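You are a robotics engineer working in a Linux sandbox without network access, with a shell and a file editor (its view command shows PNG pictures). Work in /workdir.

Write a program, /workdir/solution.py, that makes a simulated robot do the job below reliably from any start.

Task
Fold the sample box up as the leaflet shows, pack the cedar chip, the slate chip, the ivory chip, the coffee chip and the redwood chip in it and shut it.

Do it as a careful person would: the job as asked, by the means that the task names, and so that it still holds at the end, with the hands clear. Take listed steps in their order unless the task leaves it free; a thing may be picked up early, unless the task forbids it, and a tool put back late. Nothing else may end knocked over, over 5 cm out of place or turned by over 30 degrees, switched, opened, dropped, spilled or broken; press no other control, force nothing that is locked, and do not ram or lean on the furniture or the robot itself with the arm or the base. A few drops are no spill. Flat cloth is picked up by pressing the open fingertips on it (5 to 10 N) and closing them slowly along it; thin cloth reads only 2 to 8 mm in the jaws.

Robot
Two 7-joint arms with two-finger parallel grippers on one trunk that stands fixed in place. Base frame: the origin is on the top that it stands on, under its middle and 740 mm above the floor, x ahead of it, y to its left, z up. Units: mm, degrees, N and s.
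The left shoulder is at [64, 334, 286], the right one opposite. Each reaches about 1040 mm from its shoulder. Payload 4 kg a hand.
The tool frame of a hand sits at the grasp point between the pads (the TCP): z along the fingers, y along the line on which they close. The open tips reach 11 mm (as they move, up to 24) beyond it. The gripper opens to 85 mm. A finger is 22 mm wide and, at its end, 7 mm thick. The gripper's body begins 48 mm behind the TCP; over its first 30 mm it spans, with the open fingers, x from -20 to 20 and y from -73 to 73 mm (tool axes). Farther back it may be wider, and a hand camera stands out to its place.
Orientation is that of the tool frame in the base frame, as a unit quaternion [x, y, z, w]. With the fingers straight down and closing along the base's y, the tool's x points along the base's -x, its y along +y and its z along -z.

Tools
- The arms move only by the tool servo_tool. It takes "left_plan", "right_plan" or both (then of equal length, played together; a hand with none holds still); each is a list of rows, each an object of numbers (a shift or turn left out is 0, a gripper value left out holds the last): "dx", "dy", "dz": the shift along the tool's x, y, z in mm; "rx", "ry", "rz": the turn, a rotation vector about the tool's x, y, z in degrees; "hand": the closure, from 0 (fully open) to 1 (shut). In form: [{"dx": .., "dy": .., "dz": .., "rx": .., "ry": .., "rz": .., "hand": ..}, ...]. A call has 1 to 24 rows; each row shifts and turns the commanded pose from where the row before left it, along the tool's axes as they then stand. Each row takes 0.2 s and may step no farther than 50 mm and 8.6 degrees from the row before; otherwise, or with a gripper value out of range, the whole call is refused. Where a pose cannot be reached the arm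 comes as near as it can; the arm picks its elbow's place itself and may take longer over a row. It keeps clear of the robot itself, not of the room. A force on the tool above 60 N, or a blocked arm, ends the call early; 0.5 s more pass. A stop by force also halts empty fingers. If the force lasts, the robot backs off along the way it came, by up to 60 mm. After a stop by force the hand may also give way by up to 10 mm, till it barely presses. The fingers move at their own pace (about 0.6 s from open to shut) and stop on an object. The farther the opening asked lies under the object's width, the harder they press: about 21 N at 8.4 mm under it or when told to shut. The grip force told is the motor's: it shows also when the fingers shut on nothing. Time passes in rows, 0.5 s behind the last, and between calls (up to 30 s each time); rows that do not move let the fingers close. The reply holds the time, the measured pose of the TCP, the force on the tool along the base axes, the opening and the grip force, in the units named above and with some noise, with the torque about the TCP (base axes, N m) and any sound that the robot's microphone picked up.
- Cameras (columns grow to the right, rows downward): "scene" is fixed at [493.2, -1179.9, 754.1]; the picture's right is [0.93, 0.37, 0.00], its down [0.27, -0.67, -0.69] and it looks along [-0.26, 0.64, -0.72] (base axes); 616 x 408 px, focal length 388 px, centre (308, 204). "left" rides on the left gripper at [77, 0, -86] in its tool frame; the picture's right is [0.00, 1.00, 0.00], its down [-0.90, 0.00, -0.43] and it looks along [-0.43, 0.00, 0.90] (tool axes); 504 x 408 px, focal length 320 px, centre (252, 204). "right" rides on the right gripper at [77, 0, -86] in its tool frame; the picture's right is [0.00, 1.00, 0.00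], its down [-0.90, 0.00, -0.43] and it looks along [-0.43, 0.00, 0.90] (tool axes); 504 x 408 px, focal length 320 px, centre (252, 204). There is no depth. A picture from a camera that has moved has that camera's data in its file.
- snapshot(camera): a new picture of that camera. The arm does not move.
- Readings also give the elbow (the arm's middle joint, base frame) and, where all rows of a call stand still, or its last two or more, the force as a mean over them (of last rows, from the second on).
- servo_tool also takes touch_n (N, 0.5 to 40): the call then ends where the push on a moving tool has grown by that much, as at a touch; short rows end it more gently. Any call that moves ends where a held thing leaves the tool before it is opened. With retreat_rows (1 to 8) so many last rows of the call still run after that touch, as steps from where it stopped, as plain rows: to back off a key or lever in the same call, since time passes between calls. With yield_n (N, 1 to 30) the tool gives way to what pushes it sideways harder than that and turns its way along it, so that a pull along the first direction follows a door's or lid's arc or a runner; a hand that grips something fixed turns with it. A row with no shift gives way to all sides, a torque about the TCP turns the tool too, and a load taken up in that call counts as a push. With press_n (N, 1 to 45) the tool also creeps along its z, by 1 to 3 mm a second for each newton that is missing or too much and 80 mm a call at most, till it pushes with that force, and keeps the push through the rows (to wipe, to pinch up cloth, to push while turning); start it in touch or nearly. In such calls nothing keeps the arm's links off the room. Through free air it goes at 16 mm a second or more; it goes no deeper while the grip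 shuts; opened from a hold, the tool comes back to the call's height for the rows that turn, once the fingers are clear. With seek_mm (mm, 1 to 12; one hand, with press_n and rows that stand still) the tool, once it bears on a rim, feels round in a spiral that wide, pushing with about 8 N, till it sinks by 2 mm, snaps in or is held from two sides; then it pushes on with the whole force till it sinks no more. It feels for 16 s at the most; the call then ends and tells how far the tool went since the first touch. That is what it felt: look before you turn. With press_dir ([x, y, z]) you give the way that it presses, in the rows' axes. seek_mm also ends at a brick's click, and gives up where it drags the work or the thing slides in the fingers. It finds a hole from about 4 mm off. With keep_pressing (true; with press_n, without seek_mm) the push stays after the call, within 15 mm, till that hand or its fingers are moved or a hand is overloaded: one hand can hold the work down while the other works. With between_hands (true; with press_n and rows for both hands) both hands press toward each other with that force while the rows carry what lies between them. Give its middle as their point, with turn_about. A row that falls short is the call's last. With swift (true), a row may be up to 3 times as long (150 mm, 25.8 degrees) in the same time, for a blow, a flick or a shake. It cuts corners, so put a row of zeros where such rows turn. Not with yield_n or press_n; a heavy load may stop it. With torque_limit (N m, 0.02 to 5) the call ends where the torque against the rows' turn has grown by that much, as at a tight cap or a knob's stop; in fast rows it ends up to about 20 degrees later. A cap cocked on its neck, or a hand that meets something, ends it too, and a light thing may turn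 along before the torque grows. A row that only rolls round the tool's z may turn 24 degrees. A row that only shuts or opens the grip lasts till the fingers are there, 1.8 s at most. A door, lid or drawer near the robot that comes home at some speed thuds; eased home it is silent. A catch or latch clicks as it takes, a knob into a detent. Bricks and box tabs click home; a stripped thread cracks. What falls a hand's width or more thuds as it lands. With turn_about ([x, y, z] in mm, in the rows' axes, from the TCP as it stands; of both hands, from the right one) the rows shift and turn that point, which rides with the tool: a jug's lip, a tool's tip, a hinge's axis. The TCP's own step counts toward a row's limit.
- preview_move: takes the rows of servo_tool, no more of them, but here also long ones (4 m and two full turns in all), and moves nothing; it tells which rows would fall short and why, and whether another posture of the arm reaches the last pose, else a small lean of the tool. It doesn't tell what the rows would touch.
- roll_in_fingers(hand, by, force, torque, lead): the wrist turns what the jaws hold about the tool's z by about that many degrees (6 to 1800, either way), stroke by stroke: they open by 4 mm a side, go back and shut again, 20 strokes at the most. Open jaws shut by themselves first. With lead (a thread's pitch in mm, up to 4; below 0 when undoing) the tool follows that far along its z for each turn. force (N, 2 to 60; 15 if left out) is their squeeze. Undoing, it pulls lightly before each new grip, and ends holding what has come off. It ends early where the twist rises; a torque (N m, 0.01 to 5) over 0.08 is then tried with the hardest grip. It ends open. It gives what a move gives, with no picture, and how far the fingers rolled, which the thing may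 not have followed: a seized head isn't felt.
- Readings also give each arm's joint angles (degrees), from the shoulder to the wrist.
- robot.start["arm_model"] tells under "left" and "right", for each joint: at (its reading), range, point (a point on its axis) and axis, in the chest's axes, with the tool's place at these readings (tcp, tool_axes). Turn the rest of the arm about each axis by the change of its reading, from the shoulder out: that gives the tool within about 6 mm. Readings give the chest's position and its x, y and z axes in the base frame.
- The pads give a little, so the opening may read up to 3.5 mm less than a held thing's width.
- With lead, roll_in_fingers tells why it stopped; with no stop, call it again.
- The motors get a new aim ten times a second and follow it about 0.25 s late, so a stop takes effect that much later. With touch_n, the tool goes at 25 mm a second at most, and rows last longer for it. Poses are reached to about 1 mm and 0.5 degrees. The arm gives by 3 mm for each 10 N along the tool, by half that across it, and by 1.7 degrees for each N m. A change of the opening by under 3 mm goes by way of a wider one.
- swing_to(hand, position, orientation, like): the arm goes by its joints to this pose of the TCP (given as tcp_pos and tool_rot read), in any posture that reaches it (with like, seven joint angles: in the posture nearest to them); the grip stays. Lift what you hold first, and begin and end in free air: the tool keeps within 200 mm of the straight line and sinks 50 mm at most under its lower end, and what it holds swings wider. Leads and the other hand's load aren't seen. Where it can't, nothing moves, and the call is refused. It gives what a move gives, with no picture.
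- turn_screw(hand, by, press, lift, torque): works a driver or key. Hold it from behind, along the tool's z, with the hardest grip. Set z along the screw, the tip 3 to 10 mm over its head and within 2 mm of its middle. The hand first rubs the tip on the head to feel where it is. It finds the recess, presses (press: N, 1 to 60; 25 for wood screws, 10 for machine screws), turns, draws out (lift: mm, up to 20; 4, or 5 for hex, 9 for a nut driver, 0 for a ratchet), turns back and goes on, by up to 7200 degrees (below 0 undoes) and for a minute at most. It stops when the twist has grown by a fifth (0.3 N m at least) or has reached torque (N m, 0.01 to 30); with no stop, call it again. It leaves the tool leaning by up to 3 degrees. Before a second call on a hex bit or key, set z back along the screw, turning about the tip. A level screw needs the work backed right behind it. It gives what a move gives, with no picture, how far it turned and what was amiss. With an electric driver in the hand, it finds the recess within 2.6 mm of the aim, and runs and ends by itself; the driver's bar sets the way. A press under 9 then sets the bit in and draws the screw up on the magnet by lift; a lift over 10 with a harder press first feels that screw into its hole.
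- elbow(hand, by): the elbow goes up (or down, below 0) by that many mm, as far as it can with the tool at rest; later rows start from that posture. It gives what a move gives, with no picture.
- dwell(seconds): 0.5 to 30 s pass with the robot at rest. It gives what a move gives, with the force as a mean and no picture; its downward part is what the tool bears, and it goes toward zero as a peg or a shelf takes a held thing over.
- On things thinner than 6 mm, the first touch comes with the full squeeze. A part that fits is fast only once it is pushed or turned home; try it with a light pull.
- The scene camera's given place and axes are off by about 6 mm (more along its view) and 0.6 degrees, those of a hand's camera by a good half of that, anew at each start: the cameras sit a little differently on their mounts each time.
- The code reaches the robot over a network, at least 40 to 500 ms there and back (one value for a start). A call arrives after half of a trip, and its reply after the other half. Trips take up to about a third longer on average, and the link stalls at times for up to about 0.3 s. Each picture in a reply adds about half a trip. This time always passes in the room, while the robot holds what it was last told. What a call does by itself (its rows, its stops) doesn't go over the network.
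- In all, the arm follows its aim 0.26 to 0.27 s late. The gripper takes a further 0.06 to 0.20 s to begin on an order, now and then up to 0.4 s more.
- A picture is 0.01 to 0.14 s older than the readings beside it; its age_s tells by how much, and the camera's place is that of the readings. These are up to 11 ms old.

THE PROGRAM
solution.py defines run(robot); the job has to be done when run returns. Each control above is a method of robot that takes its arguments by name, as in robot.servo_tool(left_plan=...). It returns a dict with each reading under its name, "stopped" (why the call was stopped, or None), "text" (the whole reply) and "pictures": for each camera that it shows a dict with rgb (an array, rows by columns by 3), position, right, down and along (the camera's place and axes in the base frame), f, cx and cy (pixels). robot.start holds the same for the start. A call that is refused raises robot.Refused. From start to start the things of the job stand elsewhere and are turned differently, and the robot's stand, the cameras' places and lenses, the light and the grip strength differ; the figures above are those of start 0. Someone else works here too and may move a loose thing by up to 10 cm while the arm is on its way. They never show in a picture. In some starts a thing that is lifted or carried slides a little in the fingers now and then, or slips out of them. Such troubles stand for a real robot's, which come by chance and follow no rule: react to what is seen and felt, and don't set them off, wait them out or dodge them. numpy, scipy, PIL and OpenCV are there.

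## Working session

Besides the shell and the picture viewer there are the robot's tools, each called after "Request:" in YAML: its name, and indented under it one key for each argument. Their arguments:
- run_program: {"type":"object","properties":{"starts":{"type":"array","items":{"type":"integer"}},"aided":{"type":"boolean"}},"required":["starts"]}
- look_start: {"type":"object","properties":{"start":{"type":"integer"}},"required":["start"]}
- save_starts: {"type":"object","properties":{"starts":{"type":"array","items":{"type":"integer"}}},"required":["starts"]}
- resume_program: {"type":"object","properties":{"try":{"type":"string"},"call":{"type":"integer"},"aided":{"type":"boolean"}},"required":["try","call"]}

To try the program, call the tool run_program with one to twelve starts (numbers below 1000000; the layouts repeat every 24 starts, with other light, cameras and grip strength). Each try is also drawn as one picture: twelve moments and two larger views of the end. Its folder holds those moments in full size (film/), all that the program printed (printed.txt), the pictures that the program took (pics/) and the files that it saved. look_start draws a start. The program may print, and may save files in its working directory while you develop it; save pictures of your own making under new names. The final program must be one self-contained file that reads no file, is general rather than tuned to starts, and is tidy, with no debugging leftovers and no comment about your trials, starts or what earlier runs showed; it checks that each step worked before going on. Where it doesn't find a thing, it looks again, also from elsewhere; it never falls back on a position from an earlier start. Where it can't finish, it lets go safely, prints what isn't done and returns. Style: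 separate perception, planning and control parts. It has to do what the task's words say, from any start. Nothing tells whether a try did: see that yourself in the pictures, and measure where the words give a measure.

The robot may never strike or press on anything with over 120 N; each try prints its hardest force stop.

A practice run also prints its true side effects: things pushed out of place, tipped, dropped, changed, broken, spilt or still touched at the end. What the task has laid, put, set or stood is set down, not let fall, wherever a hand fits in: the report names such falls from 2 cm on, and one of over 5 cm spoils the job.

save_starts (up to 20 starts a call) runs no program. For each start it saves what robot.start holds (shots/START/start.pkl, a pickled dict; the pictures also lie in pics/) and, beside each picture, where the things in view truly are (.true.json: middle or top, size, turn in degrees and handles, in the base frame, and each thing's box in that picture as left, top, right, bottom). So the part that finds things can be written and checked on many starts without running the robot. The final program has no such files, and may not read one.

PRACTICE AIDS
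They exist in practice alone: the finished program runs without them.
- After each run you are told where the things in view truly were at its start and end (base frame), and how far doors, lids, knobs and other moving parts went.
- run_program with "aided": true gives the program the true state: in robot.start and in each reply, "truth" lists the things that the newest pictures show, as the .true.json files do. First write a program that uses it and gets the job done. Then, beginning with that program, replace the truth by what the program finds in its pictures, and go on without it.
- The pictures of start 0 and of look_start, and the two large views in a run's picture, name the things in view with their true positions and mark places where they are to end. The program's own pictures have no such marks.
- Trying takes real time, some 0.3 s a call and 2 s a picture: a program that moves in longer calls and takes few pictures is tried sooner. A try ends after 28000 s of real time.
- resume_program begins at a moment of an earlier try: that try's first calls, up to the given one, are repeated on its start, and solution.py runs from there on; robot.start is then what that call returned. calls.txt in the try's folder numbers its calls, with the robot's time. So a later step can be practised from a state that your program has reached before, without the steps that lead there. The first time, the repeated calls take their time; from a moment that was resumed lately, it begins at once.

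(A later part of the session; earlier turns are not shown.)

```bash
cd /workdir && cat src/c_steps.py
```

```text
# ---- the steps of folding ------------------------------------------------------------
# Each step takes the box's shape: the box as it is folded now, lying at the origin.

SLOTS = [(0, 33, 0), (-53, -18, 0), (53, -18, 0), (-53, -18, 1), (53, -18, 1)]
CHIP_GRIPS = [(pitch, offset, lengthwise) for pitch in range(-40, 41, 10)
              for offset, lengthwise in ((-15, 0), (0, 0), (15, 0), (0, 1))]
HOVER, CHIP_GAP = 95.0, 21.0


def except_for(*panels):
    moving = {member for panel in panels for member in family(panel)}
    return [panel for panel in NET if panel not in moving]


def stylus(box, crease, along, pitch, flip, edgewise=False):
    """Poses of a finger that bears on a panel, by how far out from its crease and how high it touches."""
    at, out, up = box.crease(crease)
    axis = np.cross(up, out)
    axis *= np.sign(axis @ (box.axes[:, 0] + box.axes[:, 1]))
    rot = turn(out, pitch) @ tool_frame(-up, flip * (axis if edgewise else out))
    thick, wide = (11, 7) if edgewise else (7, 11)
    at = at + axis * along + out * thick + up * (wide * abs(sind(pitch)) - CARD / 2)
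    return lambda x, z, width=0.0: fingers(at + out * (x + width / 2) + up * z, rot, width)


def on_outside(angle, radius):
    """Where, out from the crease and up from the table, a panel's outer face lies at this radius."""
    return radius * cosd(angle) + CARD / 2 * sind(angle), radius * sind(angle) + CARD / 2 * (1 - cosd(angle))


def holding(shape, spots, states=()):
    """Shut fingers that press the base onto the table at one of the spots; on the lid, they tip the box back first."""
    def path(box, x, y, azimuth, pitch, flip):
        ahead = heading(box.yaw + azimuth)
        rot = tool_frame(ahead * sind(pitch) - UP * cosd(pitch), flip * np.cross(UP, ahead))
        raised = box.angles["back wall"] * np.array([1, 0.66, 0.33, 0.05]) if y > LID_Y else [0]
        tips = [box.origin + box.axes @ [x, y + (y - END_Y) * (cosd(a) - 1), CARD + (y - END_Y) * sind(a)] for a in raised]
        down = [fingers(tip + UP * (3 + 11 * sind(pitch)), rot) for tip in tips]
        return [lifted(down[0], 66)], down

    variants = [(*spot, azimuth, pitch, flip) for spot in spots for pitch in (0, 12, 24, 33, 42, 50, 58)
                for azimuth in range(0, 360, 20) for flip in FLIPS[:1 + (pitch > 0)]]
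    return Part(shape, path, variants, lambda x, y, azimuth, pitch, flip: 0.3 * pitch + 4 * (flip < 0),
                [(state, NET) for state in states or [shape]], lambda x, y, *_: (x, y), keys=2)


def dragging(shape):
    """One finger on the flat blank's balance point."""
    def path(box, azimuth, pitch):
        ahead = heading(box.yaw + azimuth)
        rot = tool_frame(ahead * sind(pitch) - UP * cosd(pitch), np.cross(UP, ahead))
        down = fingers(box.balance_point() * [1, 1, 0] + UP * (CARD + 3 + 11 * sind(pitch)), rot)
        return [lifted(down, 66)], [down]

    return Part(shape, path, itertools.product(range(0, 360, 30), (0, 15)), lambda azimuth, pitch: pitch, keys=2)


def side_grip(box, side, along, pitch, flip, height=22.0, width=0.0, out=0.0):
    base, _ = box.placement()
    rot = turn(base[:, 0], pitch) @ tool_frame(-base[:, 2], flip * base[:, 0])
    return fingers(box.point([side_sign(side) * (SIDE_X + out), along, height]), rot, width)


def closing_on_side(box, side, *grip):
    """Poses over the side, round it, and shut on it."""
    lean = 32 * cosd(box.angles[side])
    around = side_grip(box, side, *grip, 38.0, lean)
    shut = side_grip(box, side, *grip)
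    return [lifted(around, 100 - grip[-1])], [around, side_grip(box, side, *grip, 20.0, 0.6 * lean), shut]


def gripping(shape, side):
    """A hand that takes the box by a side."""
    return Part(shape, lambda box, *grip: closing_on_side(box, side, *grip, 22.0),
                itertools.product((-48, 0, 48), (-24, -12, 0, 12, 24), FLIPS),
                lambda along, pitch, flip: 0.3 * abs(pitch) + 0.08 * abs(along), [(shape, except_for(side))],
                keys=2, panel=side)


def squaring(shape, side):
    return Step([gripping(shape, side)])


def raising_side(shape, side):
    """The finger bites the side's edge and lifts it a little, then gets under it and folds it well over."""
    def path(box, along, pitch, flip):
        pose, start = stylus(box, side, along, pitch, flip, True), np.clip(box.angles[side], 20, 75)
        low = max(WALL * sind(start) - 13, 1)
        under = [pose(WALL * cosd(start) + 12, low)]
        under += [pose(WALL * cosd(a) - 4, WALL * (sind(a) - sind(start)) + low) for a in np.linspace(start, 75, 6)]
        over = [pose(x - 3, z) for x, z in (on_outside(a, 38) for a in (90, 105, 120, 135, 150, 158))]
        return [pose(WALL + 10, 70)], [pose(WALL + 5, 5)], under + over, [pose(-15, 40), pose(10, 55), pose(10, 100)]

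    sign = side_sign(side)
    work = Part(shape, path, itertools.product(range(-40, 61, 20), range(-15, 16, 5), FLIPS),
                lambda along, pitch, flip: 0.3 * abs(pitch) + 0.06 * pitch ** 2 + 0.1 * abs(along), [(shape, except_for(side))],
                lambda along, *_: (sign * (SIDE_X + WALL + 5), along))
    spots = itertools.product((0, -20 * sign, -40 * sign), range(-40, 61, 20))
    return Step([work, holding(shape, spots)], [shape.folded({side: 90})],
                together=lambda work, hold: 0.2 * abs(hold[0]) + 3 * abs(hold[1] - work[0]))


def turning_ear(shape, ear):
    """The finger pushes the ear's tip round, well past square."""
    side, length = NET[ear][0], np.ptp(NET[ear][3][:, 1])
    start = shape.angles[ear] - 25 if shape.angles[ear] > 20 else -55

    def path(box, roll, lean, azimuth):
        rot = turn(heading(box.yaw + azimuth), lean) @ tool_frame(-UP, heading(box.yaw + roll))
        _, out, inward = (unit(v * [1, 1, 0]) for v in box.crease(ear))
        hinge = box.point([side_sign(side) * (SIDE_X + 20), NET[ear][1][1], CARD / 2], side) * [1, 1, 0]

        def pose(a):
            radial, ahead = out * cosd(a) + inward * sind(a), inward * cosd(a) - out * sind(a)
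            radius, height = np.interp(a, [40, 90], [length - 2, length - 14]), np.interp(a, [0, 50], [16, 24])
            return fingers(hinge + radial * radius - ahead * 14 + UP * height, rot)

        return [lifted(pose(start), 70)], [pose(a) for a in np.linspace(start, 144, 10)], [pose(119), lifted(pose(104), 70)]

    leans = [(0, 0), *itertools.product((10, 20), range(0, 360, 45))]
    work = Part(shape, path, [(roll, *lean) for roll in range(0, 360, 45) for lean in leans],
                lambda roll, lean, azimuth: lean + 3 * (roll % 90 > 0), [(shape, except_for(side))], keys=6)
    return Step([work, holding(shape, itertools.product((-70, 0, 70), (-40, 0, 40)))],
                together=lambda work, hold: 0.02 * abs(hold[1]))


TILT = 66.0


def tilting(shape, wall):
    """A hand grips a side and rocks the box onto an end wall, which creases that wall alone."""
    end = np.sign(NET[wall][1][1])

    def path(box, sign, pitch, flip):
        side, grip = SIDES[int(sign > 0)], (end * 55, pitch, flip, 10 + 11 * abs(sind(pitch)))
        rocking = [side_grip(box.folded({wall: a}, wall), side, *grip) for a in np.linspace(0, TILT, 7)[1:]]
        return *closing_on_side(box, side, *grip), rocking

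    states = [shape.folded({wall: a}, wall) for a in (TILT / 3, 2 * TILT / 3, TILT)]
    work = Part(shape, path, itertools.product(FLIPS, range(-30, 31, 10), FLIPS),
                lambda sign, pitch, flip: 0.3 * abs(pitch - end * TILT / 2))
    work.plates = [plate for state in states for plate in state.plates()]
    return Step([work], states, [(x, end * y) for x in (-85, 85) for y in (END_Y, 180)])


def rolling(shape):
    """The finger raises the front wall and bends it over; the open fingers then roll the inner wall down inside."""
    def path(box, along, pitch, flip, first_pitch):
        pose, start = stylus(box, "front wall", along, pitch, flip), np.clip(box.angles["front wall"], 22, 60)

        def behind(a, back=0):
            leaning = stylus(box, "front wall", along, np.interp(a, [start, 80], [first_pitch, pitch]), flip)
            return leaning(99 * cosd(a) + 5 + back, 99 * sind(a) - np.interp(a, [start, 65, 90], [28, 14, 9]))

        up = [behind(start, 12)] + [behind(a) for a in (*np.linspace(start, 65, 5), 75, 85, 92)]
        over = [pose(x - 3.5, z + WALL) for x, z in
                (on_outside(a, np.interp(a, [90, 140], [43, 38])) for a in (105, 120, 135, 150, 165, 178))]
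        spread = [pose(-43, 53, width) for width in (8, 16, 24, 32, 40, 48)]
        down = [pose(-43, 45, 48), pose(-43, 37, 43), pose(-43, 28, 39), pose(-41, 20, 36), pose(-38, 14, 33)]
        shut = [pose(-5 - width, 12, width) for width in (27, 21, 15, 9)] + [pose(-10.5, 12)] * 4
        return [lifted(up[0], 80)], up + over + spread, down + shut, [pose(-25.5, 12, 30)] * 3 + [pose(-25.5, 100, 30)]

    variants = itertools.product(range(-75, 76, 25), range(-20, 21, 10), FLIPS, (-25, -12, 0, 12, 25))
    work = Part(shape, path, [v for v in variants if abs(v[1] - v[3]) < 30],
                lambda along, pitch, flip, first: 0.7 * abs(pitch) + 0.3 * abs(first) + 0.1 * abs(along),
                [(shape, except_for("front wall", "left front ear", "right front ear"))], keys=12)
    states = [shape.folded({"front wall": 90, "wall top": min(a, 90), "inner wall": max(a - 90, 0)}) for a in (30, 60, 90, 135)]
    hold = holding(shape, itertools.product(range(-75, 76, 25), (35, 68)), [shape, *states])
    return Step([work, hold], states[:1], [(-60, -END_Y), (60, -END_Y)], lambda work, hold: 0.4 * abs(hold[0] - work[0]))


def clinching(shape):
    """The fingers squeeze the rolled wall low down, then press on its top so that the tabs go home."""
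    def path(box, along, pitch, flip):
        pose = stylus(box, "front wall", along, pitch, flip)
        squeeze = [pose(-10.5 - width / 2, 9, width) for width in (30, 20, 12, 0, 0, 0, 0, 0)]
        return ([pose(-25.5, 90, 30)], squeeze, [pose(-25.5, 9, 30)] * 3 + [pose(-25.5, 70, 30)],
                [pose(-10.5, 70)] * 3 + [pose(-10.5, 55)])

    return Step([Part(shape, path, itertools.product((-30, 0, 30), (-10, 0, 10), FLIPS),
                      lambda along, pitch, flip: 0.7 * abs(pitch) + 0.15 * abs(along))], footing=[(-60, -END_Y), (60, -END_Y)])


def crimping(shape, panel):
    """The fingers take a wing or the flap by its edge, rock the lid onto the table and turn the panel over."""
    wing, depth = "wing" in panel, 23.0
    length, end = (40, 106) if wing else (38, 112)

    def path(box, skew, flip):
        start = box.angles[panel]

        def pose(a, raised=1.0, askew=0.0, width=0.0, back=0.0):
            state = box.folded({"back wall": 2 + (box.angles["back wall"] - 2) * raised, "lid": box.angles["lid"] * raised})
            at, out, up = state.crease(panel)
            at = at + state.placement("lid")[0][:, 1] * 8 * wing
            radial, normal = out * cosd(a) + up * sind(a), up * cosd(a) - out * sind(a)
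            closing = up * cosd(a + askew) - out * sind(a + askew)
            rot = turn(closing, skew) @ tool_frame(-out * cosd(a + askew) - up * sind(a + askew), flip * closing)
            tip = (at + radial * (length - depth / cosd(askew) + 9 * abs(sind(skew)))
                   + normal * CARD / 2 - closing * max(width, CARD) / 2)
            return fingers(tip - rot[:, 2] * back, rot, max(width, CARD))[0], rot, width

        askew = max((45 if wing else 35) - start, 0)
        close = [pose(start, 1, askew, 45, 2)]
        close += [pose(start + askew - m, 1, m, (depth * sind(m) / cosd(m) + CARD) * (m > 0)) for m in np.linspace(askew, 0, 5)]
        close += close[-1:] * 2
        released = pose(65)
        return ([pose(start, 1, askew, 45, 70)], close, [pose(70, 0.5), pose(90, 0), pose(end, 0)],
                [pose(90, 0), pose(70, 0.3), released] + [opened(released, 35)] * 3
                + [shifted(opened(released, 35), -70 * released[1][:, 2])])

    work = Part(shape, path, itertools.product(range(-30, 31, 15), FLIPS), lambda skew, flip: 0.4 * abs(skew), keys=14)
    return Step([work], [shape.folded({}, "back wall")], [(-70, 235), (70, 235), (0, END_Y)] if wing else [(-80, 150), (80, 150)])


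def flattening(shape):
    """One hand holds the lid down on the table while the other folds the flap right over."""
    def path(box, along, pitch, flip):
        pose = stylus(box.folded({}, "back wall"), "lid flap", along, pitch, flip, True)
        over = [pose(x - 1, z) for x, z in (on_outside(a, 30) for a in (75, 90, 105, 120, 135, 150, 163))]
        return [pose(35, 110)], [pose(35, 22)] + over, [pose(-15, 30), pose(10, 40), pose(20, 110)]

    rocked = shape.folded({}, "back wall")
    work = Part(shape, path, itertools.product((-50, 0, 50), range(-20, 21, 10), FLIPS),
                lambda along, pitch, flip: 0.7 * abs(pitch) + 0.04 * abs(along), [(rocked, except_for("lid flap"))],
                lambda along, *_: (along, 235))
    return Step([work, holding(shape, itertools.product(range(-50, 51, 25), (165, 195, 225)), [rocked])], [rocked],
                together=lambda work, hold: 0.05 * abs(hold[0] - work[0]))


def chip_pose(chip, grip, turned, height, gap=CHIP_GAP):
    """The pose with the fingertips beside a chip, open by `gap` more than it, and `height` over its underside when shut."""
    pitch, offset, lengthwise = grip
    closing, span = heading(chip.yaw + turned + 90 * lengthwise), CHIP[int(lengthwise)]
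    tip = chip.centre + np.cross(UP, closing) * offset + UP * (height - CHIP[2] / 2 + 11 * abs(sind(pitch)))
    return opened(fingers(tip, turn(closing, pitch) @ tool_frame(-UP, closing), span), min(span + gap, OPEN))


def chip_path(chip, grip, turned):
    return [chip_pose(chip, grip, turned, height) for height in (HOVER, 25, 5)]


def slot_place(box, slot):
    return Chip(box.point([*slot[:2], CARD + CHIP[2] * (slot[2] + 0.5)]), box.yaw)


def packing(shape, slot, chip, hand, picks):
    """The hand sets a chip down in a slot, in the grip with which it picked the chip up."""
    def path(box, *variant):
        over, near, down = (chip_pose(slot_place(box, slot), variant[:3], variant[3], height, 8)
                            for height in (110 - CHIP[2] * slot[2], 25, 5))
        return [over], [near, down]

    work = Part(shape, path, [(*grip, turned) for grip in picks for turned in (0, 180)],
                lambda *variant: picks[variant[:3]][0], [(shape, NET)], strict=True)
    work.errand = np.array([hand_spheres(*stack([chip_pose(chip, grip, picks[grip][1], height) for height in (14, HOVER)]))
                            for grip in map(tuple, work.variants[:, :3])])
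    return Step([work], footing=list(itertools.product((-85, 85), (-60, 60))), hands=[hand])


def lid_edge_angle(box):
    edge = box.local(box.point([0, FLAP_Y, 0], "lid"))
    return np.degrees(np.arctan2(edge[2], edge[1] - END_Y))


def creasing_lid(shape):
    """One finger raises the lid and bends it forward while the other hand stands as a stop before the box."""
    def path(box, pitch, flip, lean):
        x, y = box.axes[:, 0], box.axes[:, 1]
        rot, start = turn(x, -lean) @ turn(y, pitch) @ tool_frame(-UP, flip * y), lid_edge_angle(box)

        def pose(out, height):
            return fingers(box.point([0, END_Y + out + 7, height + 11 * abs(sind(pitch))]), rot)

        def behind(a, back=0):
            return pose(212 * cosd(a) + 5 + back, 212 * sind(a) - np.interp(a, [24, 90], [35, 25]))

        over = [pose(out, height + WALL) for out, height in (on_outside(90 + a, 140) for a in (10, 20, 30, 40))]
        return ([lifted(behind(start, 12), 80)], [behind(start, 12)] + [behind(a) for a in np.linspace(start, 90, 5)] + over,
                [over[0], behind(75), behind(55), lifted(behind(50, 12), 70)])

    def stop(box, pitch, lean, flip):
        x, y = box.axes[:, 0], box.axes[:, 1]
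        there = fingers(box.point([0, -END_Y - 10.5, 18]), turn(x, lean) @ turn(y, pitch) @ tool_frame(-UP, flip * y))
        return [shifted(there, 80 * UP - 8 * y)], [shifted(there, -8 * y), there]

    states = [shape.folded({"back wall": a, "lid": b}) for a, b in ((55, 0), (90, 0), (90, 40))]
    work = Part(shape, path, itertools.product(range(-30, 31, 10), FLIPS, (0, 10)),
                lambda pitch, flip, lean: 0.5 * abs(pitch) + 0.3 * lean)
    helper = Part(shape, stop, itertools.product(range(-50, 51, 10), (10, 20, 30), FLIPS),
                  lambda pitch, lean, flip: 0.2 * abs(pitch), [(states[-1], NET)])
    return Step([work, helper], states, list(itertools.product((-85, 85), (-70, 55))))


def tucking(shape):
    """Each hand takes a corner of the lid between its open fingers, so that the wing is held in as the lid comes down."""
    askew, width = 25, 55.0

    def path(box, sign, pitch, flip):
        y, outward = box.axes[:, 1], sign * box.axes[:, 0]

        def on(a, out=0.0, radius=128.0, off=0.0):
            normal, radial = y * cosd(a) + UP * sind(a), UP * cosd(a) - y * sind(a)
            closing = outward * cosd(askew) - normal * sind(askew)
            rot = turn(closing * sign, pitch) @ tool_frame(-UP + closing * closing[2], flip * closing)
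            inner = (box.point([0, END_Y, WALL + CARD / 2]) + radial * radius
                     + normal * (CARD / 2 + 11 * abs(rot[:, 0] @ normal) + off)
                     + outward * (WING_X - 6 - width * cosd(askew) + 11 * abs(rot[:, 0] @ outward) + out))
            return fingers(inner + closing * width / 2, rot, width)

        def behind(a, back=0):
            return shifted(on(0, 35, 163.5), y * (210 * cosd(a) + back) + UP * (210 * sind(a) - 240))

        start = min(lid_edge_angle(box), 90)
        rise = [behind(start, 16)] + [behind(a) for a in np.linspace(start, 90, 3)] + [on(14, 35), on(28, 35)]
        down = [on(28, 18)] + [on(a) for a in (28, 38, 48, 58, 68)]
        return [lifted(rise[0], 80)], rise, down, [on(68, 16), on(68, 16, off=12), lifted(on(68, 16, off=12), 90)]

    parts = [Part(shape, path, itertools.product([sign], range(-30, 31, 10), FLIPS),
                  lambda sign, pitch, flip: 0.3 * abs(pitch), keys=12) for sign in FLIPS]
    return Step(parts, [shape.folded({"back wall": 90, "lid": a}) for a in (10, 45)], list(itertools.product((-85, 85), (-70, 55))))


def pressing(shape):
    """One finger follows the lid down till it lies on the walls."""
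    def path(box, roll, lean, azimuth):
        rot = turn(heading(box.yaw + azimuth), lean) @ tool_frame(-UP, heading(box.yaw + roll))
        poses = [fingers(box.point([0, y, z + 8 * sind(lean)]), rot) for y, z in ((-25, 210), (-10, 140), (-30, 90), (-35, 49))]
        return poses[:1], poses[1:], [lifted(poses[-1], 15), lifted(poses[-1], 150)]

    leans = [(0, 0), *itertools.product((10, 20), range(0, 360, 45))]
    return Step([Part(shape, path, [(roll, *lean) for roll in range(0, 360, 90) for lean in leans],
                      lambda roll, lean, azimuth: 0.5 * lean)], footing=[(0, -60)])
```

```bash
cd /workdir && cat src/e_job.py
```

```text
# ======================================================================================
# The job
# ======================================================================================

CHIP_COUNT, CLEAR_CHIP, SQUEEZE = 5, 0.65, 25.0
GOOD_ENOUGH, BEARABLE = 22.0, 50.0


class Moved(Trouble):
    """A thing is not where the plan had it."""


class Worker:
    """Keeps track of the box, the chips and the room, and brings the hands and the box where a step needs them."""

    def __init__(self, robot):
        self.planner = Planner(robot.start)
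        self.hands = Hands(robot, self.planner.arms)
        self.mounts = {camera: np.zeros(6) for camera in MOUNT_PLAY}
        self.box = self.leaflet = self.table_colours = None

    # ---- looking ---------------------------------------------------------------------

    def view(self, camera, picture=None):
        picture = picture or self.hands.picture(camera)
        parts = [part for hand, arm in self.planner.arms.items()
                 for part in (self.planner.body(hand, [self.hands.pose(hand)]), arm.column())]
        return View(camera, picture, tuple(map(np.concatenate, zip(*parts))), self.mounts)

    def view_of(self, target, way, distance, hands=HANDS):
        """A hand camera's picture of the target, taken about along `way`; None if no hand gets there."""
        choices = [(cost + 0.02 * np.linalg.norm(pose[0] - self.hands.aim[hand][0]), hand, pose) for hand in hands
                   for cost, pose in self.planner.lookouts(hand, target, way, distance, OPEN, self.plates())[:3]]
        for _, hand, pose in sorted(choices, key=lambda choice: choice[0]):
            try:
                self.travel(hand, pose)
                return self.view(hand)
            except Trouble as trouble:
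                print("Looking from elsewhere:", trouble)
        return None

    def survey(self):
        """Finds the blank, the room and the chips, and how the cameras sit on their mounts."""
        views = [self.view(camera, picture) for camera, picture in self.hands.robot.start["pictures"].items()]
        views.sort(key=lambda view: view.camera != "scene")
        self.box = self.search_blank(views)
        colour = table_colour(views[:1], self.box)
        self.leaflet, _ = find_leaflet(views[:1], [colour], self.box.origin)
        table = find_table(views[:1], [colour], self.box, self.leaflet, self.planner.feet)
        self.planner.room = Room(self.planner.feet, self.leaflet, table)

        views = []
        for hand in HANDS:
            for spot, azimuth in (((0, -40, 0), 0), ((0, 170, 0), 120), ((0, 40, 0), 240)):
                views.append(self.view_of(self.box.point(spot), 0.4 * heading(azimuth) - UP, 430, [hand]))
        for spot in self.planner.survey_spots(self.box):
            views.append(self.view_of(spot, -UP, 470))
        views = [view for view in views if view] + [self.view("scene")]
        self.surveyed(views)

    def surveyed(self, views):
        planner = self.planner
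        self.box = fit_box(self.box, views, cameras=tuple(MOUNT_PLAY))
        self.table_colours = {camera: table_colour([view for view in views if view.camera == camera], self.box) for camera in MOUNT_PLAY}
        colours = [self.table_colours[view.camera] for view in views]
        table = find_table(views, colours, self.box, self.leaflet, planner.feet)
        planner.room = Room(planner.feet, self.leaflet, table)
        views = self.count_chips(views, CHIP_COUNT)
        colours = [self.table_colours[view.camera] for view in views]
        clutter = find_clutter(views, colours, table, self.box.plates() + [chip.block for chip in planner.chips])
        planner.room = Room(planner.feet, self.leaflet, table, clutter)

    def count_chips(self, views, wanted):
        """Finds so many chips on the table, taking more pictures if need be; gives all the pictures."""
        for azimuth in (0, 180, 90, 270, None):
            near = [view for view in views if view.camera != "scene"]
            found = chips_on_table(near, [self.table_colours[view.camera] for view in near], self.planner.room.table, self.leaflet)
            self.planner.chips = [chip for clearness, chip in found[:wanted] if clearness > CLEAR_CHIP]
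            if len(self.planner.chips) == wanted or azimuth is None:
                return views
            middle = np.mean([chip.centre for chip in self.planner.chips] or [self.box.origin], 0)
            more = [self.view_of(middle + 110 * heading(azimuth + side), 0.3 * heading(azimuth - side) - UP, 400) for side in (-45, 45)]
            views = views + [view for view in more if view]

    def search_blank(self, views):
        box, share = find_blank(views[:1])
        if share < 0.8:
            box, share = find_blank(views)
        return box

    def locate(self, views, creases=()):
        self.box = fit_box(self.box, views, creases)

    def glance(self, *cameras, creases=()):
        self.locate([self.view(camera) for camera in cameras], creases)

    def inspect(self, *creases):
        """Takes a good look at the box, and at how far the named creases stand."""
        target, way = self.box.point([0, 20, 0]), -UP
        if creases:
            target = np.mean([middle for middle, _, _ in self.box.plates(creases)], 0)
            way = 0.4 * unit((self.box.origin - target) * [1, 1, 0]) - UP
        self.locate([view for view in (self.view_of(target, way, 340), self.view("scene")) if view], creases)

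    def expect(self, angles):
        self.box = self.box.folded(angles)

    # ---- getting there ---------------------------------------------------------------

    def plates(self):
        return self.box.plates() if self.box else []

    def standing(self, hand):
        return self.planner.body(hand, [self.hands.aim[hand]])

    def travel(self, hand, goal, load=0.0):
        """Takes a hand through free air to a pose, with the other hand out of its way."""
        def route(body):
            return self.planner.route(hand, self.hands.aim[hand], goal, self.plates(), body, load)

        self.hands.straighten(hand)
        path = None
        if body_gap(*self.planner.body(hand, [goal]), self.standing(other(hand))) > 10:
            with contextlib.suppress(Trouble):
                path = route(self.standing(other(hand)))
        if not path:
            self.make_way(other(hand), route(None))
            path = route(self.standing(other(hand)))
        self.hands.arrive(hand, path, holding=load > 0)

    def make_way(self, hand, poses, plates=()):
        """Moves an idle hand off if it is near the other one's poses, or near the plates."""
        planner, spheres = self.planner, self.standing(hand)
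        poses = poses[::len(poses) // 20 + 1] + poses[-1:]
        if body_gap(*spheres, planner.body(other(hand), poses)) >= 40 and block_gap(*spheres, plates) >= 25:
            return
        self.hands.straighten(hand)
        now, busy = self.hands.aim[hand], planner.body(other(hand), poses + [self.hands.aim[other(hand)]])
        for goal in planner.waiting_poses(hand, now, [*self.plates(), *plates], busy)[:12:3]:
            try:
                path = planner.route(hand, now, goal, self.plates(), self.standing(other(hand)))
            except Trouble:
                continue
            return self.hands.arrive(hand, path)
        raise Trouble(f"the {hand} hand cannot get out of the way")

    def stand_by(self, shares, poses=(), plates=()):
        """Brings the hands to where their shares begin, and makes sure that the box is still where it was."""
        planned = self.box
        if len(shares) == 1:
            self.make_way(other(shares[0].hand), [*shares[0].poses(planned), *poses], plates=plates)
        for share in shares[::-1]:
            self.travel(share.hand, share.poses(planned)[0])
        for share in shares[1:]:
            if np.linalg.norm(self.hands.aim[share.hand][0] - share.poses(planned)[0][0]) > 10:
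                self.travel(share.hand, share.poses(planned)[0])
        self.glance("scene", shares[0].hand)
        if np.linalg.norm(self.box.origin - planned.origin) > 15 or abs(wrap(self.box.yaw - planned.yaw)) > 5:
            raise Moved("the box has moved")

    def arrange(self, steps):
        """Slides the box till one of the steps can be done, and brings the hands there; gives its key and shares."""
        for _ in range(8 if steps else 0):
            try:
                options = {key: self.planner.assign(step, self.box) for key, step in steps.items()}
                key = min(options, key=lambda key: options[key][0])
                cost, shares = options[key]
                if cost > GOOD_ENOUGH and self.improve(steps.values(), cost):
                    continue
                if not shares:
                    raise Trouble("there is no place on the table for this step")
                self.stand_by(shares, plates=placed_blocks(self.box, steps[key].plates))
                return key, shares
            except Moved as moved:
                print("Planning anew:", moved)
        raise Trouble("the box could not be brought into place")

    def improve(self, steps, cost):
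        """Slides the box to a place where a step costs clearly less, or sets a chip aside that is in the way of that."""
        shape = self.box.moved(0, 0, 0)
        standing = [side for side in SIDES if self.box.angles[side] > 60]
        parts = [gripping(shape, side) for side in standing] or [dragging(shape)]
        moves = Moves(self.planner, self.box, parts, bool(standing))
        cost, place = moves.best_place(steps, cost - 5)
        if cost > BEARABLE and self.planner.chips and self.box.angles["lid flap"] < 70:
            with self.planner.only([]):
                free = Moves(self.planner, self.box, parts, bool(standing))
                better = free.best_place(steps, cost - 20)[1]
                if better is not None:
                    way = [stop for _, stops in free.legs(better) for stop in stops] + [free.places[better]]
            if better is not None:
                self.set_aside(np.concatenate([self.box.moved(*stop).edge_points() for stop in way]))
                return True
        for grip, places in moves.legs(place) if place is not None else ():
            self.slide(grip, places)
        return place is not None

    def set_aside(self, busy):
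        """Takes the chips that lie near the `busy` points, or else the nearest one, to free places on the table."""
        planner, near = self.planner, KDTree(busy)
        chips = sorted(planner.chips, key=lambda chip: near.query(chip.centre)[0])
        for chip in chips[:max(sum(near.query(chip.centre)[0] < 55 for chip in chips), 1)]:
            hand, grip, there, turned = planner.store(chip, self.plates(), busy)
            self.carry(hand, chip, grip, chip_path(there, grip, turned))
            planner.chips.append(there)

    def carry(self, hand, chip, grip, poses):
        """Takes a chip from the table to where the poses lead, or else back to where it lay."""
        ways = self.planner.picks(hand, chip, self.plates())
        if grip not in ways:
            raise Moved("the chip cannot be taken that way any more")
        path = chip_path(chip, grip, ways[grip][1])
        self.make_way(other(hand), path + poses)
        self.travel(hand, path[0])
        path = chip_path(self.confirm(hand, chip), grip, ways[grip][1])
        self.pick(hand, path, CHIP[int(grip[2])])
        self.planner.chips.remove(chip)
        try:
            self.hands.go(hand, [opened(pose, SQUEEZE) for pose in path[-2::-1]], 25, holding=True)
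            self.put(hand, poses)
        except Trouble:
            if self.hands.holds(hand):
                self.put(hand, path)
                self.planner.chips.append(chip)
            raise

    def pick(self, hand, path, span):
        hands = self.hands
        hands.go(hand, [lifted(path[-1], 35)])
        if hands.go(hand, path[-1:], 10, touch_n=8.0):
            raise Moved("a finger came down on something beside the chip")
        hands.go(hand, [opened(path[-1], SQUEEZE)] * 5)
        if abs(hands.width(hand) - span + 1.5) > 4:
            raise Moved("the fingers did not get the chip")

    def confirm(self, hand, chip):
        seen, clearness = fit_chip([self.view(hand)], chip)
        if clearness < CLEAR_CHIP:
            raise Moved("the chip is not where it was")
        return seen

    def put(self, hand, poses):
        """Carries the chip over its place, lowers it till it touches, and lets go."""
        over, near, down = (opened(pose, SQUEEZE) for pose in poses)
        self.travel(hand, over, 50.0)
        self.hands.go(hand, [near], 20, holding=True)
        self.hands.go(hand, [lifted(down, -3)], 4, holding=True, touch_n=3.0)
        down = opened(self.hands.aim[hand], poses[-1][2])
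        self.hands.arrive(hand, [down] * 4 + [lifted(down, 25), poses[0]], 25)

    def slide(self, grip, places):
        hand, hands = grip.hand, self.hands
        states = [self.box.moved(*place) for place in places]
        poses = [grip.poses(state)[-1] for state in states]
        self.stand_by([grip], poses, [plate for state in states[::3] for plate in state.plates()])
        over, closing = grip.path(self.box)
        if grip.part.panel:
            self.take_side(hand, over + closing)
            hands.go(hand, poses[1:] + poses[-1:], 22, holding=True)
            self.box = states[-1]
            self.leave_side(grip, grip.part.panel)
        else:
            hands.go(hand, over + closing)
            hands.press(hand, 10, 6)
            hands.go(hand, [shifted(hands.aim[hand], place.origin - states[0].origin) for place in states[1:]], 10)
            hands.lift(hand, 120)
            self.box = states[-1]
        self.glance("scene", hand)

    def take_side(self, hand, poses):
        self.hands.go(hand, poses + poses[-1:] * 2, 18)
        if not 1 < self.hands.width(hand) < 7:
            raise Trouble("the fingers missed the side")

    def leave_side(self, share, side):
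        self.expect({side: 89})
        over, closing, *_ = share.path(self.box)
        self.hands.arrive(share.hand, closing[-1:] * 4 + closing[:1] * 3 + over, 22)

    def back_off(self):
        """Lets go of whatever the fingers hold and draws both hands clear."""
        for hand in HANDS:
            self.hands.resync(hand)
            pose = self.hands.aim[hand]
            if pose[0][2] < 200:
                pose = opened(pose, min(self.hands.width(hand) + 16, OPEN) if self.hands.width(hand) > 1 else 0.0)
                away = shifted(pose, -45 * pose[1][:, 2])
                try:
                    self.hands.arrive(hand, [pose] * 3 + [away, lifted(away, max(150 - away[0][2], 20))], 15)
                except Trouble as trouble:
                    print("While backing off:", trouble)


class Job(Worker):
    """The leaflet's steps, the packing and the shutting, each checked and repeated if need be."""

    def do(self):
        self.survey()
        self.crease(SIDES, raising_side, self.raise_side, 72)
        self.crease(("left front ear", "right front ear"), turning_ear, self.turn_ear, 74)
        self.crease(("front wall",), tilting, self.tilt, 18)
        self.crease(SIDES, squaring, self.square, None)
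        self.crease(("inner wall",), lambda shape, _: rolling(shape), self.roll, 60)
        self.crease(("wall top",), lambda shape, _: clinching(shape), self.clinch, None)
        self.crease(("left back ear", "right back ear"), turning_ear, self.turn_ear, 74)
        self.crease(("back wall",), tilting, self.tilt, 15)
        self.crease(("left lid wing", "right lid wing", "lid flap"), crimping, self.crimp, 36)
        self.crease(("lid flap",), lambda shape, _: flattening(shape), self.flatten, 86)
        self.pack()
        self.crease(("lid",), lambda shape, _: creasing_lid(shape), self.crease_lid, 8)
        self.crease(("lid",), lambda shape, _: tucking(shape), self.tuck, 38)
        self.crease(("lid",), lambda shape, _: pressing(shape), self.press_lid, 86)

    def crease(self, panels, plan, action, least):
        """Works on the panels till each is folded by at least so much, or, without `least`, till each was worked on."""
        waiting, failures = [panel for panel in panels if least is None or self.box.angles[panel] < least], 0
        while waiting:
            steps = {panel: plan(self.box.moved(0, 0, 0), panel) for panel in waiting}
            for part in (part for step in steps.values() for part in step.parts):
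                part.costs = part.costs + 5 * failures * self.planner.rng.normal(size=len(part.costs))
            panel = waiting[0]
            try:
                panel, shares = self.arrange(steps)
                action(panel, *shares)
                if least is not None and self.box.angles[panel] < least:
                    raise Trouble(f"it stands at {self.box.angles[panel]:.0f} degrees")
                waiting.remove(panel)
            except Trouble as trouble:
                failures += 1
                if failures > 3:
                    raise Trouble(f"the {panel} is not folded: {trouble}")
                print(f"Trying the {panel} again:", trouble)
                self.back_off()
                self.inspect(panel)

    def hold(self, holder, worker, force):
        over, down = holder.path(self.box)
        self.hands.go(holder.hand, over + down, 20)
        self.hands.press(holder.hand, force, keep_pressing=True)
        self.glance(worker.hand, holder.hand)

    def raise_side(self, side, worker, holder):
        hand, hands = worker.hand, self.hands
        self.hold(holder, worker, 24)
        over, beside, folding, away = worker.path(self.box)
        hands.arrive(hand, over)
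        if self.box.angles[side] < 14:
            hands.arrive(hand, beside, 20)
            self.lift_edge(hand, side, stylus(self.box, side, *worker.variant, True))
        hands.go(hand, folding, 6)
        hands.dwell(10)
        hands.arrive(hand, away, 15)
        hands.lift(holder.hand)
        self.expect({side: 86} | dict.fromkeys(family(side)[1:], -18))
        self.inspect(*family(side))

    def lift_edge(self, hand, side, pose, push=16.0):
        """Feels for the table, pushes against the card's edge till the pads bite, and lifts it."""
        hands, outward, height = self.hands, self.box.crease(side)[1], -2.0
        for _ in range(4):
            hands.go(hand, [pose(WALL + 5, height)], 4)
            if hands.force(hand)[2] > 4:
                break
            height -= 3
        else:
            raise Trouble("the finger found no table beside the edge")
        depth = 0.4 * push
        for _ in range(7):
            height += np.clip((hands.force(hand)[2] - 6) / 2.6, -2, 2)
            hands.go(hand, [pose(WALL - depth, height)], 4)
            missing = push - hands.force(hand) @ outward + 0.4 * max(hands.force(hand)[2], 0)
            if missing < 1:
                break
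            depth += min(1.2 * missing, 6)
        height = min(height + max(hands.force(hand)[2], 0) / 2.6, 0)
        hands.go(hand, [pose(WALL * cosd(a) - depth - min(a / 8, 2), WALL * sind(a) + height) for a in (0, 15, 30, 45)], 3)
        hands.arrive(hand, [pose(WALL + 10, 24), pose(WALL + 10, 5)], 10)

    def turn_ear(self, ear, worker, holder):
        self.hold(holder, worker, 18)
        over, folding, away = worker.path(self.box)
        self.hands.go(worker.hand, over + folding, 15)
        self.hands.dwell(8)
        self.hands.arrive(worker.hand, away, 20)
        self.hands.lift(holder.hand)
        self.expect({ear: 88})
        self.inspect(ear)

    def tilt(self, wall, worker):
        over, closing, rocking = worker.path(self.box)
        self.take_side(worker.hand, over + closing)
        self.hands.go(worker.hand, rocking, 8, holding=True)
        self.hands.dwell(6)
        self.hands.go(worker.hand, rocking[::-1] + closing[-1:], 8, holding=True)
        self.leave_side(worker, SIDES[int(worker.variant[0] > 0)])
        self.expect({wall: 27})
        self.inspect(wall)

    def square(self, side, worker):
        self.take_side(worker.hand, worker.poses(self.box))
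        self.leave_side(worker, side)

    def roll(self, _, worker, holder):
        self.hold(holder, worker, 24)
        over, raising, rolling_in, away = worker.path(self.box)
        self.hands.go(worker.hand, over + raising, 9)
        for first in range(0, len(rolling_in), 3):
            self.hands.go(worker.hand, rolling_in[first:first + 3], 10)
            if self.hands.force(worker.hand)[2] > 25:
                raise Trouble("the inner wall does not go down")
        self.hands.arrive(worker.hand, away, 20)
        self.hands.lift(holder.hand)
        self.expect({"front wall": 90, "wall top": 82, "inner wall": 98})
        self.inspect("front wall", "inner wall")

    def clinch(self, _, worker):
        over, squeezing, opening, onto = worker.path(self.box)
        self.hands.go(worker.hand, over + squeezing, 15)
        self.hands.dwell(2)
        if not 5 < self.hands.width(worker.hand) < 14:
            raise Trouble("the front wall is not double")
        self.hands.go(worker.hand, opening + onto, 15)
        self.hands.press(worker.hand, 15, 12)
        self.hands.lift(worker.hand)
        self.expect({"front wall": 90, "wall top": 85, "inner wall": 95})
        self.glance("scene", worker.hand)

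    def crimp(self, panel, worker):
        over, closing, folding, away = worker.path(self.box)
        self.hands.go(worker.hand, over + closing, 12)
        if not 1 < self.hands.width(worker.hand) < 14:
            raise Trouble("the fingers missed the edge")
        self.hands.go(worker.hand, folding, 15)
        self.hands.dwell(5)
        self.hands.arrive(worker.hand, away, 15)
        self.expect({panel: 55})
        self.inspect(panel)

    def flatten(self, flap, worker, holder):
        self.box = self.box.folded({}, "back wall")
        try:
            self.hold(holder, worker, 18)
            over, folding, away = worker.path(self.box)
            self.hands.go(worker.hand, over + folding, 8)
            self.hands.dwell(10)
            self.hands.arrive(worker.hand, away, 15)
            self.hands.resync(holder.hand)
            self.hands.arrive(holder.hand, holder.poses(self.box)[::-1], 12)
        finally:
            self.box = self.box.folded({}, "base")
        self.expect({flap: 96})
        self.inspect(flap)

    def pack(self):
        planner, slots = self.planner, list(SLOTS)
        while slots and planner.chips:
            shape = self.box.moved(0, 0, 0)
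            picks = {(chip, hand): planner.picks(hand, chip, []) for chip in planner.chips for hand in HANDS}
            steps = {key: packing(shape, slots[0], *key, ways) for key, ways in picks.items() if ways}
            direct = [cost for key, step in steps.items() for cost in step.parts[0].costs[:1]]
            if not direct:
                self.set_aside(self.box.edge_points())
                continue
            (chip, hand), (share,) = self.arrange(steps)
            self.carry(hand, chip, tuple(share.variant[:3]), share.poses(self.box))
            slots.pop(0)

    def crease_lid(self, lid, worker, stop):
        before, there = stop.path(self.box)
        self.hands.go(stop.hand, before + there, 15)
        over, folding, away = worker.path(self.box)
        self.hands.go(worker.hand, over + folding, 12)
        self.hands.dwell(10)
        self.hands.arrive(worker.hand, away, 15)
        self.hands.arrive(stop.hand, there[:1] + before)
        self.expect({"back wall": 52, lid: 19})
        self.inspect("back wall", lid)

    def tuck(self, lid, *shares):
        self.glance(*HANDS)
        over, rising, down, away = zip(*(share.path(self.box) for share in shares))
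        for stretch, step in ((over, 20), (rising, 15), (down, 10), (away, 12)):
            self.hands.move({share.hand: poses for share, poses in zip(shares, stretch)}, step)
        self.expect({"back wall": 89, lid: 68, "left lid wing": 87, "right lid wing": 87})
        self.inspect("back wall", lid)

    def press_lid(self, lid, worker):
        over, down, away = worker.path(self.box)
        self.hands.go(worker.hand, over + down, 9)
        self.hands.dwell(15)
        self.hands.arrive(worker.hand, away, 15)
        self.expect({"back wall": 90, lid: 90})
        self.inspect(lid)
```

```bash
cd /workdir && cat dev/lib.py dev/aid.py dev/t1.py dev/fake.py
```

```text
import pickle,json,sys,time,os,glob
for _f in ('a_geom','b_see','c_plan','c_steps'): exec(compile(open(f'/workdir/src/{_f}.py').read(),_f,'exec'))
np.set_printoptions(precision=1,suppress=True,linewidth=200)
def start(k): return pickle.load(open(f'/workdir/shots/{k}/start.pkl','rb'))
def truth(k):
    T={}
    for c in ('scene','left','right'):
        t=json.load(open(f'/workdir/shots/{k}/pics/000_{c}.true.json')); t=t if isinstance(t,list) else t['things']
        T|={o['name']:o for o in t}
    return T
def draw(view,box=None,scale=2,rgb=None):
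    im=np.exp(np.dstack([view.colours[...,0]-view.colours[...,2]/2-view.colours[...,1]/2,view.colours[...,0],view.colours[...,0]-view.colours[...,2]/2+view.colours[...,1]/2]))-6
    im=cv2.resize(np.clip(im,0,255).astype(np.uint8),None,fx=scale,fy=scale,interpolation=cv2.INTER_CUBIC)
    if box is not None:
        e=Edges(box,view)
        for uv,o,ev in zip(e.uv,e.outer,e.evidence()): cv2.circle(im,tuple(((uv*scale-.5)*8).astype(int)),9,((0,255,0) if o else (255,255,0)) if ev>0 else (0,0,255) if o else (255,0,255),-1,cv2.LINE_AA,3)
    return im
def load_views(packed,mounts):
    return [View(c,p|{'rgb':cv2.imdecode(p['rgb'],1)},b,mounts) for c,p,b in packed]
def sheet(ims,cols,path='pics/a.png',w=None):
    h=max(i.shape[0] for i in ims); W=max(i.shape[1] for i in ims)
    ims=[np.pad(i,((0,h-i.shape[0]),(0,W-i.shape[1]),(0,0))) for i in ims]; ims+=[ims[0]*0]*(-len(ims)%cols)
    im=np.vstack([np.hstack(ims[i:i+cols]) for i in range(0,len(ims),cols)])
    if w: im=cv2.resize(im,None,fx=w/im.shape[1],fy=w/im.shape[1],interpolation=cv2.INTER_AREA)
    cv2.imwrite(path,im)
def plan_map(P,box,title='',boxes=(),sc=3.):
    flip=box.origin[1]>0; im=np.zeros((int(1500/sc),int(1100/sc),3),np.uint8); x0=-150 if flip else -350; y0=1150 if flip else 420
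    px=lambda p:(int((p[0]-x0)/sc),int((y0-p[1])/sc))
    g=lattice((x0,y0-1500,10),(x0+1100,y0,10),sc)[:,::-1,0]; d=P.room.gap(g).T[:im.shape[0],:im.shape[1]]; im[d<0]=(0,90,0)
    tb=P.room.table; cv2.polylines(im,[np.array([px(np.linalg.solve(tb.normals[[i,(i+1)%4]],tb.reaches[[i,(i+1)%4]])) for i in range(4)])],True,(0,0,255),1)
    for b,c in [(x,(120,70,40)) for x in boxes]+[(box,(60,150,230))]:
        for n in NET: cv2.polylines(im,[np.array([px(p) for p in b.point(level(NET[n][3]),n)])],True,c,1)
    for c in P.chips: cv2.polylines(im,[np.array([px(c.centre+c.axes@(CHIP/2*[a,b,0])) for a,b in ((1,1),(1,-1),(-1,-1),(-1,1))])],True,(255,255,255),1)
    cv2.putText(im,str(title),(5,20),0,.6,(0,255,255),2); return im

import pickle,time,traceback,os,sys,glob,builtins
LOG=open('log.txt','w'); say=builtins.print
def print(*a,**k): say(*a,file=LOG,flush=True)
np.set_printoptions(precision=1,suppress=True,linewidth=250)
AB=lambda n:''.join(w[0] for w in n.split()) if n!='lid' else 'lid'
class Dev(Job):
    CHEAT=True
    def __init__(s,robot):
        super().__init__(robot); s.T={}; s.fresh=set(); note=s.hands.note; s.n=-1; s.k=0; s.maxf={h:0 for h in HANDS}; s.t0=time.process_time()
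        def n2(rep):
            s.n+=1
            for t in rep.get('truth',[]) or []: s.T[t['name']]=t; s.fresh.add(t['name'])
            if rep.get('stopped') and 'touch' not in rep['stopped']: print(f'  [{s.n}] STOP',rep['stopped'][:110],[rep[h+'_joint angles'] for h in HANDS])
            for l in rep['text'].splitlines():
                if s.n and ('heard' in l or 'short' in l or 'reach' in l) and not l.endswith('can: row 1'): print(f'  [{s.n}] TEXT',l[-120:],*([] if 'heard' in l else [rep[h+'_joint angles'] for h in HANDS]))
            for h in HANDS:
                if h+'_force' in rep: s.maxf[h]=max(s.maxf[h],np.linalg.norm(rep[h+'_force']))
            return note(rep)
        s.hands.note=n2; n2(robot.start)
        for name in 'raise_side turn_ear tilt square roll clinch crimp flatten crease_lid tuck press_lid slide carry set_aside'.split(): setattr(s,name,s.traced(name,getattr(s,name)))
    def traced(s,name,f):
        def g(*a):
            s.save(); s.maxf={h:0 for h in HANDS}
            d=[x if isinstance(x,str) else (x.hand[0],x.variant.astype(int).tolist()) if isinstance(x,Share) else x if isinstance(x,tuple) else x.centre if isinstance(x,Chip) else x[-1] if name=='slide' else '' for x in a]
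            print(f'[{s.n}] {name}',*d,flush=True); r=f(*a); print(f'    -> F {s.maxf["left"]:.0f} {s.maxf["right"]:.0f} |',s.angles(),flush=True); return r
        return g
    def true_angles(s): return {p:abs(s.T['sample box '+p]['now'])*np.sign(s.T['sample box '+p]['now']) for p in NET if 'sample box '+p in s.T and 'now' in s.T['sample box '+p]}
    def angles(s): return ' '.join(f'{AB(p)}{a:.0f}' for p,a in s.true_angles().items() if abs(a)>2)
    def save(s):
        r=s.planner.room; b=s.box
        pickle.dump(dict(box=(b.origin,b.yaw,b.angles),chips=[(c.centre,c.yaw) for c in s.planner.chips],mounts=s.mounts,T=s.T,aim=s.hands.aim,extra=s.extra()),open(f'state{s.n}.pkl','wb'))
    def extra(s): return {k:getattr(s,k) for k in ('packed','done') if hasattr(s,k)}
    def view(s,camera,picture=None):
        picture=picture or s.hands.picture(camera); v=super().view(camera,picture); v.picture=picture; return v
    def packv(s,views): return [(v.camera,{k:(cv2.imencode('.png',x)[1] if k=='rgb' else x) for k,x in v.picture.items()},v.body) for v in views]
    def surveyed(s,views):
        pickle.dump(dict(views=s.packv(views),T=s.T,box=(s.box.origin,s.box.yaw),leaflet=(s.leaflet.origin,bearing(s.leaflet.axes[:,0]))),open('survey.pkl','wb'))
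        super().surveyed(views); t=s.T.get('sample box'); P=s.planner
        pickle.dump(dict(room=(P.room.field,P.room.flat_field,P.room.table.yaw,P.room.table.reaches),colours=s.table_colours,leaflet=(s.leaflet.origin,bearing(s.leaflet.axes[:,0]))),open('room.pkl','wb'))
        TC=[v['centre'] for n,v in s.T.items() if 'chip' in n]
        if t: print('survey',len(views),(s.box.origin-t['centre'])[:2],'%.1f'%wrap(s.box.yaw-t['yaw']),P.room.table.yaw,P.room.table.reaches,[round(min(np.linalg.norm((c.centre-x)[:2]) for x in TC)) for c in P.chips])
    def locate(s,views,creases=()):
        b=s.box; s.k+=1; t=s.T.get('sample box')
        pickle.dump(dict(views=s.packv(views),box=(b.origin,b.yaw,b.angles,b.rests_on),creases=creases,T=s.T,fresh=s.fresh,mounts=s.mounts,n=s.n),open(f'loc{s.n:04d}.pkl','wb')); s.fresh=set()
        if not s.CHEAT:
            super().locate(views,creases)
            if t and b.rests_on=='base':
                A=s.true_angles(); e=(s.box.origin-t['centre'])[:2]; y=wrap(s.box.yaw-t['yaw']); ea={AB(c):round(s.box.angles[c]-A[c]) for c in creases if c in A and abs(s.box.angles[c]-A[c])>4}
                if np.linalg.norm(e)>2.5 or abs(y)>1.3 or ea: print(f'  [{s.n}] SEE err',e,'%.1f'%y,ea)
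            return
        if b.rests_on!='base': return
        A=s.true_angles(); s.box=Box(t['centre'],t['yaw'],b.angles|{c:A[c] for c in creases})
        f=fit_box(s.box.folded(A),views,reaches=(4,3,2,1.5))
        if np.linalg.norm(f.origin-s.box.origin)<2 and abs(wrap(f.yaw-s.box.yaw))<1: s.box=s.box.moved(*f.origin[:2],f.yaw)
        e=s.box.origin-b.origin
        if np.linalg.norm(e)>8 or abs(wrap(s.box.yaw-b.yaw))>3: print(f'  [{s.n}] box shifted',e[:2],'%.0f'%wrap(s.box.yaw-b.yaw))
class Shim:
    def __init__(s,robot,start): s.r=robot; s.start=start
    def __getattr__(s,k): return getattr(s.r,k)
def resume(robot,name,n,state=None):
    d='/workdir/runs/'+name; k=int(name.split('start')[1])%24; st=pickle.load(open(f'/workdir/shots/{k}/start.pkl','rb'))
    J=Dev(Shim(robot,st)); J.hands.note(robot.start); J.n=n; J.hands.aim={h:J.hands.pose(h) for h in HANDS}
    R=pickle.load(open(d+'/room.pkl','rb')); pickle.dump(R,open('room.pkl','wb')); r=J.planner.room; r.field,r.flat_field=R['room'][:2]; r.table=Table(*R['room'][2:]); J.table_colours=R['colours']; J.leaflet=Leaflet(R['leaflet'][0][:2],R['leaflet'][1])
    m=state or max(x for x in (int(f.split('state')[-1][:-4]) for f in glob.glob(d+'/state*.pkl')) if x<=n); S=pickle.load(open(f'{d}/state{m}.pkl','rb'))
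    J.box=Box(*S['box']); J.planner.chips=[Chip(*c) for c in S['chips']]; J.mounts.update(S['mounts']); J.T=S['T']|J.T if False else dict(S['T'])
    for k_,v in S['extra'].items(): setattr(J,k_,v)
    if m==n: J.hands.aim={h:opened(J.hands.pose(h),S['aim'][h][2]) for h in HANDS}
    return J
def share(J,step,i,hand,variant):
    part=step.parts[i]; sh=Share(hand,part,0); sh.variant=np.array(variant,float); return sh
def guarded(J,f):
    try: f(); say('DONE')
    except Exception: print(f'[{J.n}] FAIL',traceback.format_exc()[-700:]); say('FAIL',traceback.format_exc().splitlines()[-1][:200])
    say('calls',J.n,'cpu %.0f'%(time.process_time()-J.t0),J.angles())
def run(robot):
    J=Dev(robot); guarded(J,J.do)
def run(robot):
    J=resume(robot,'078_start19',293); H=J.hands; h='right'; H.resync(h); H.aim[h]=opened(H.aim[h],0)
    def rep(t): w=H.width(h); J.view(h); say(t,w,H.reading['right_gripper_force'],H.force(h),J.box.local(H.pose(h)[0]),J.angles()[:16],H.clicks)
    P=lambda pitch,z=12,x=-10.5:stylus(J.box,'front wall',0,pitch,1)(x,z)
    for i in range(4):
        H.go(h,[P(a,13,-8) for a in (-5,0,5,10,5,0,-5,-10)]); rep('rock')
    H.go(h,[opened(H.aim[h],30)]*4); rep('open')
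import os; os.environ['OPENBLAS_NUM_THREADS']='1'
exec(open('/workdir/dev/lib.py').read())
for _f in ('d_ctl','e_job'): exec(compile(open(f'/workdir/src/{_f}.py').read(),_f,'exec'))
ROOMS=pickle.load(open('/workdir/dev/rooms.pkl','rb'))
class FR:
    def __init__(s,k): s.start=start(k)
class FH(Hands):
    w=None
    def move(s,paths,step=45,holding=False,**o):
        for h,p in paths.items(): s.aim[h]=p[-1]
    def pose(s,h): return s.aim[h] if hasattr(s,'aim') else super().pose(h)
    def width(s,h): return (6.5 if s.aim[h][2]==0 else s.span if s.aim[h][2]==SQUEEZE else s.aim[h][2]) if hasattr(s,'aim') else 85.
    def holds(s,h): return s.aim[h][2]==SQUEEZE
    def dwell(s,t): pass
    def force(s,h): return np.zeros(3)
    def resync(s,h): pass
class Fake(Job):
    def __init__(s,k):
        r=FR(k); super().__init__(r); s.hands=FH(r,s.planner.arms); s.k=k; s.t=time.time(); s.log=[]; s.legs=0; s.hist=[]; s.aside=0; s.costs=[]
    def view(s,c,p=None): return True
    def locate(s,views,creases=()): pass
    def lift_edge(s,*a): pass
    def pick(s,h,p,span): s.hands.span=span; super().pick(h,p,span)
    def confirm(s,h,c): return c
    def set_aside(s,b):
        old=list(s.planner.chips); super().set_aside(b); s.log.append('   aside '+str([c.centre[:2] for c in s.planner.chips if c not in old])); s.aside+=sum(c not in old for c in s.planner.chips)
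    def survey(s):
        R=ROOMS[s.k]; s.box=Box(*R['box']); g=lattice((-140,-140,0),(140,140,140),10).reshape(-1,3)
        s.planner.room=Room(s.planner.feet,Leaflet(*R['leaf']),Table(*R['table']),g[np.linalg.norm(g/[120,120,130],axis=1)<1]+[*R['shirt'],0]); s.planner.chips=[Chip(*c) for c in R['chips']]
        while len(s.planner.chips)<5: s.planner.chips.append(Chip((50,-190,10),0))
    def slide(s,grip,places):
        s.legs+=1; s.hist.append(s.box); s.log.append(f'   {grip.hand[0]}{(grip.part.panel or "drag")[0]}>{places[-1].round().astype(int)}'); super().slide(grip,places)
    def arrange(s,steps):
        key,shares=super().arrange(steps); c=s.planner.assign(steps[key],s.box)[0]
        s.costs.append((round(c),''.join(w[0] for w in key.split()) if isinstance(key,str) else 'chip')); s.log.append(f'{key if isinstance(key,str) else "chip"} {c:.0f} {[(x.hand[0],x.variant.astype(int).tolist()) for x in shares]} t={time.time()-s.t:.0f}'); return key,shares
def one(k):
    import io,contextlib,traceback
    J=Fake(k); out=io.StringIO(); res='ok'
    with contextlib.redirect_stdout(out):
        import signal; signal.signal(signal.SIGALRM,lambda *a:1/0); signal.alarm(200)
        try: J.do()
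        except Trouble as e: res='FAIL '+str(e)
        except Exception: res=" | ".join(traceback.format_exc().splitlines()[-3:])
    cv2.imwrite(f'/tmp/fake{k}.png',plan_map(J.planner,J.box,k,J.hist))
    open(f'/tmp/fake{k}.txt','w').write('\n'.join(J.log)+'\n'+out.getvalue())
    print(k,res,'legs',J.legs,'aside',J.aside,'worst',sorted(J.costs)[-3:],'t %.0f'%(time.time()-J.t),'notes',len(out.getvalue().splitlines()),flush=True)
if __name__=='__main__':
    from multiprocessing import Pool
    ks=[int(a) for a in sys.argv[1:]] or range(24)
    Pool(2).map(one,ks,1)
```

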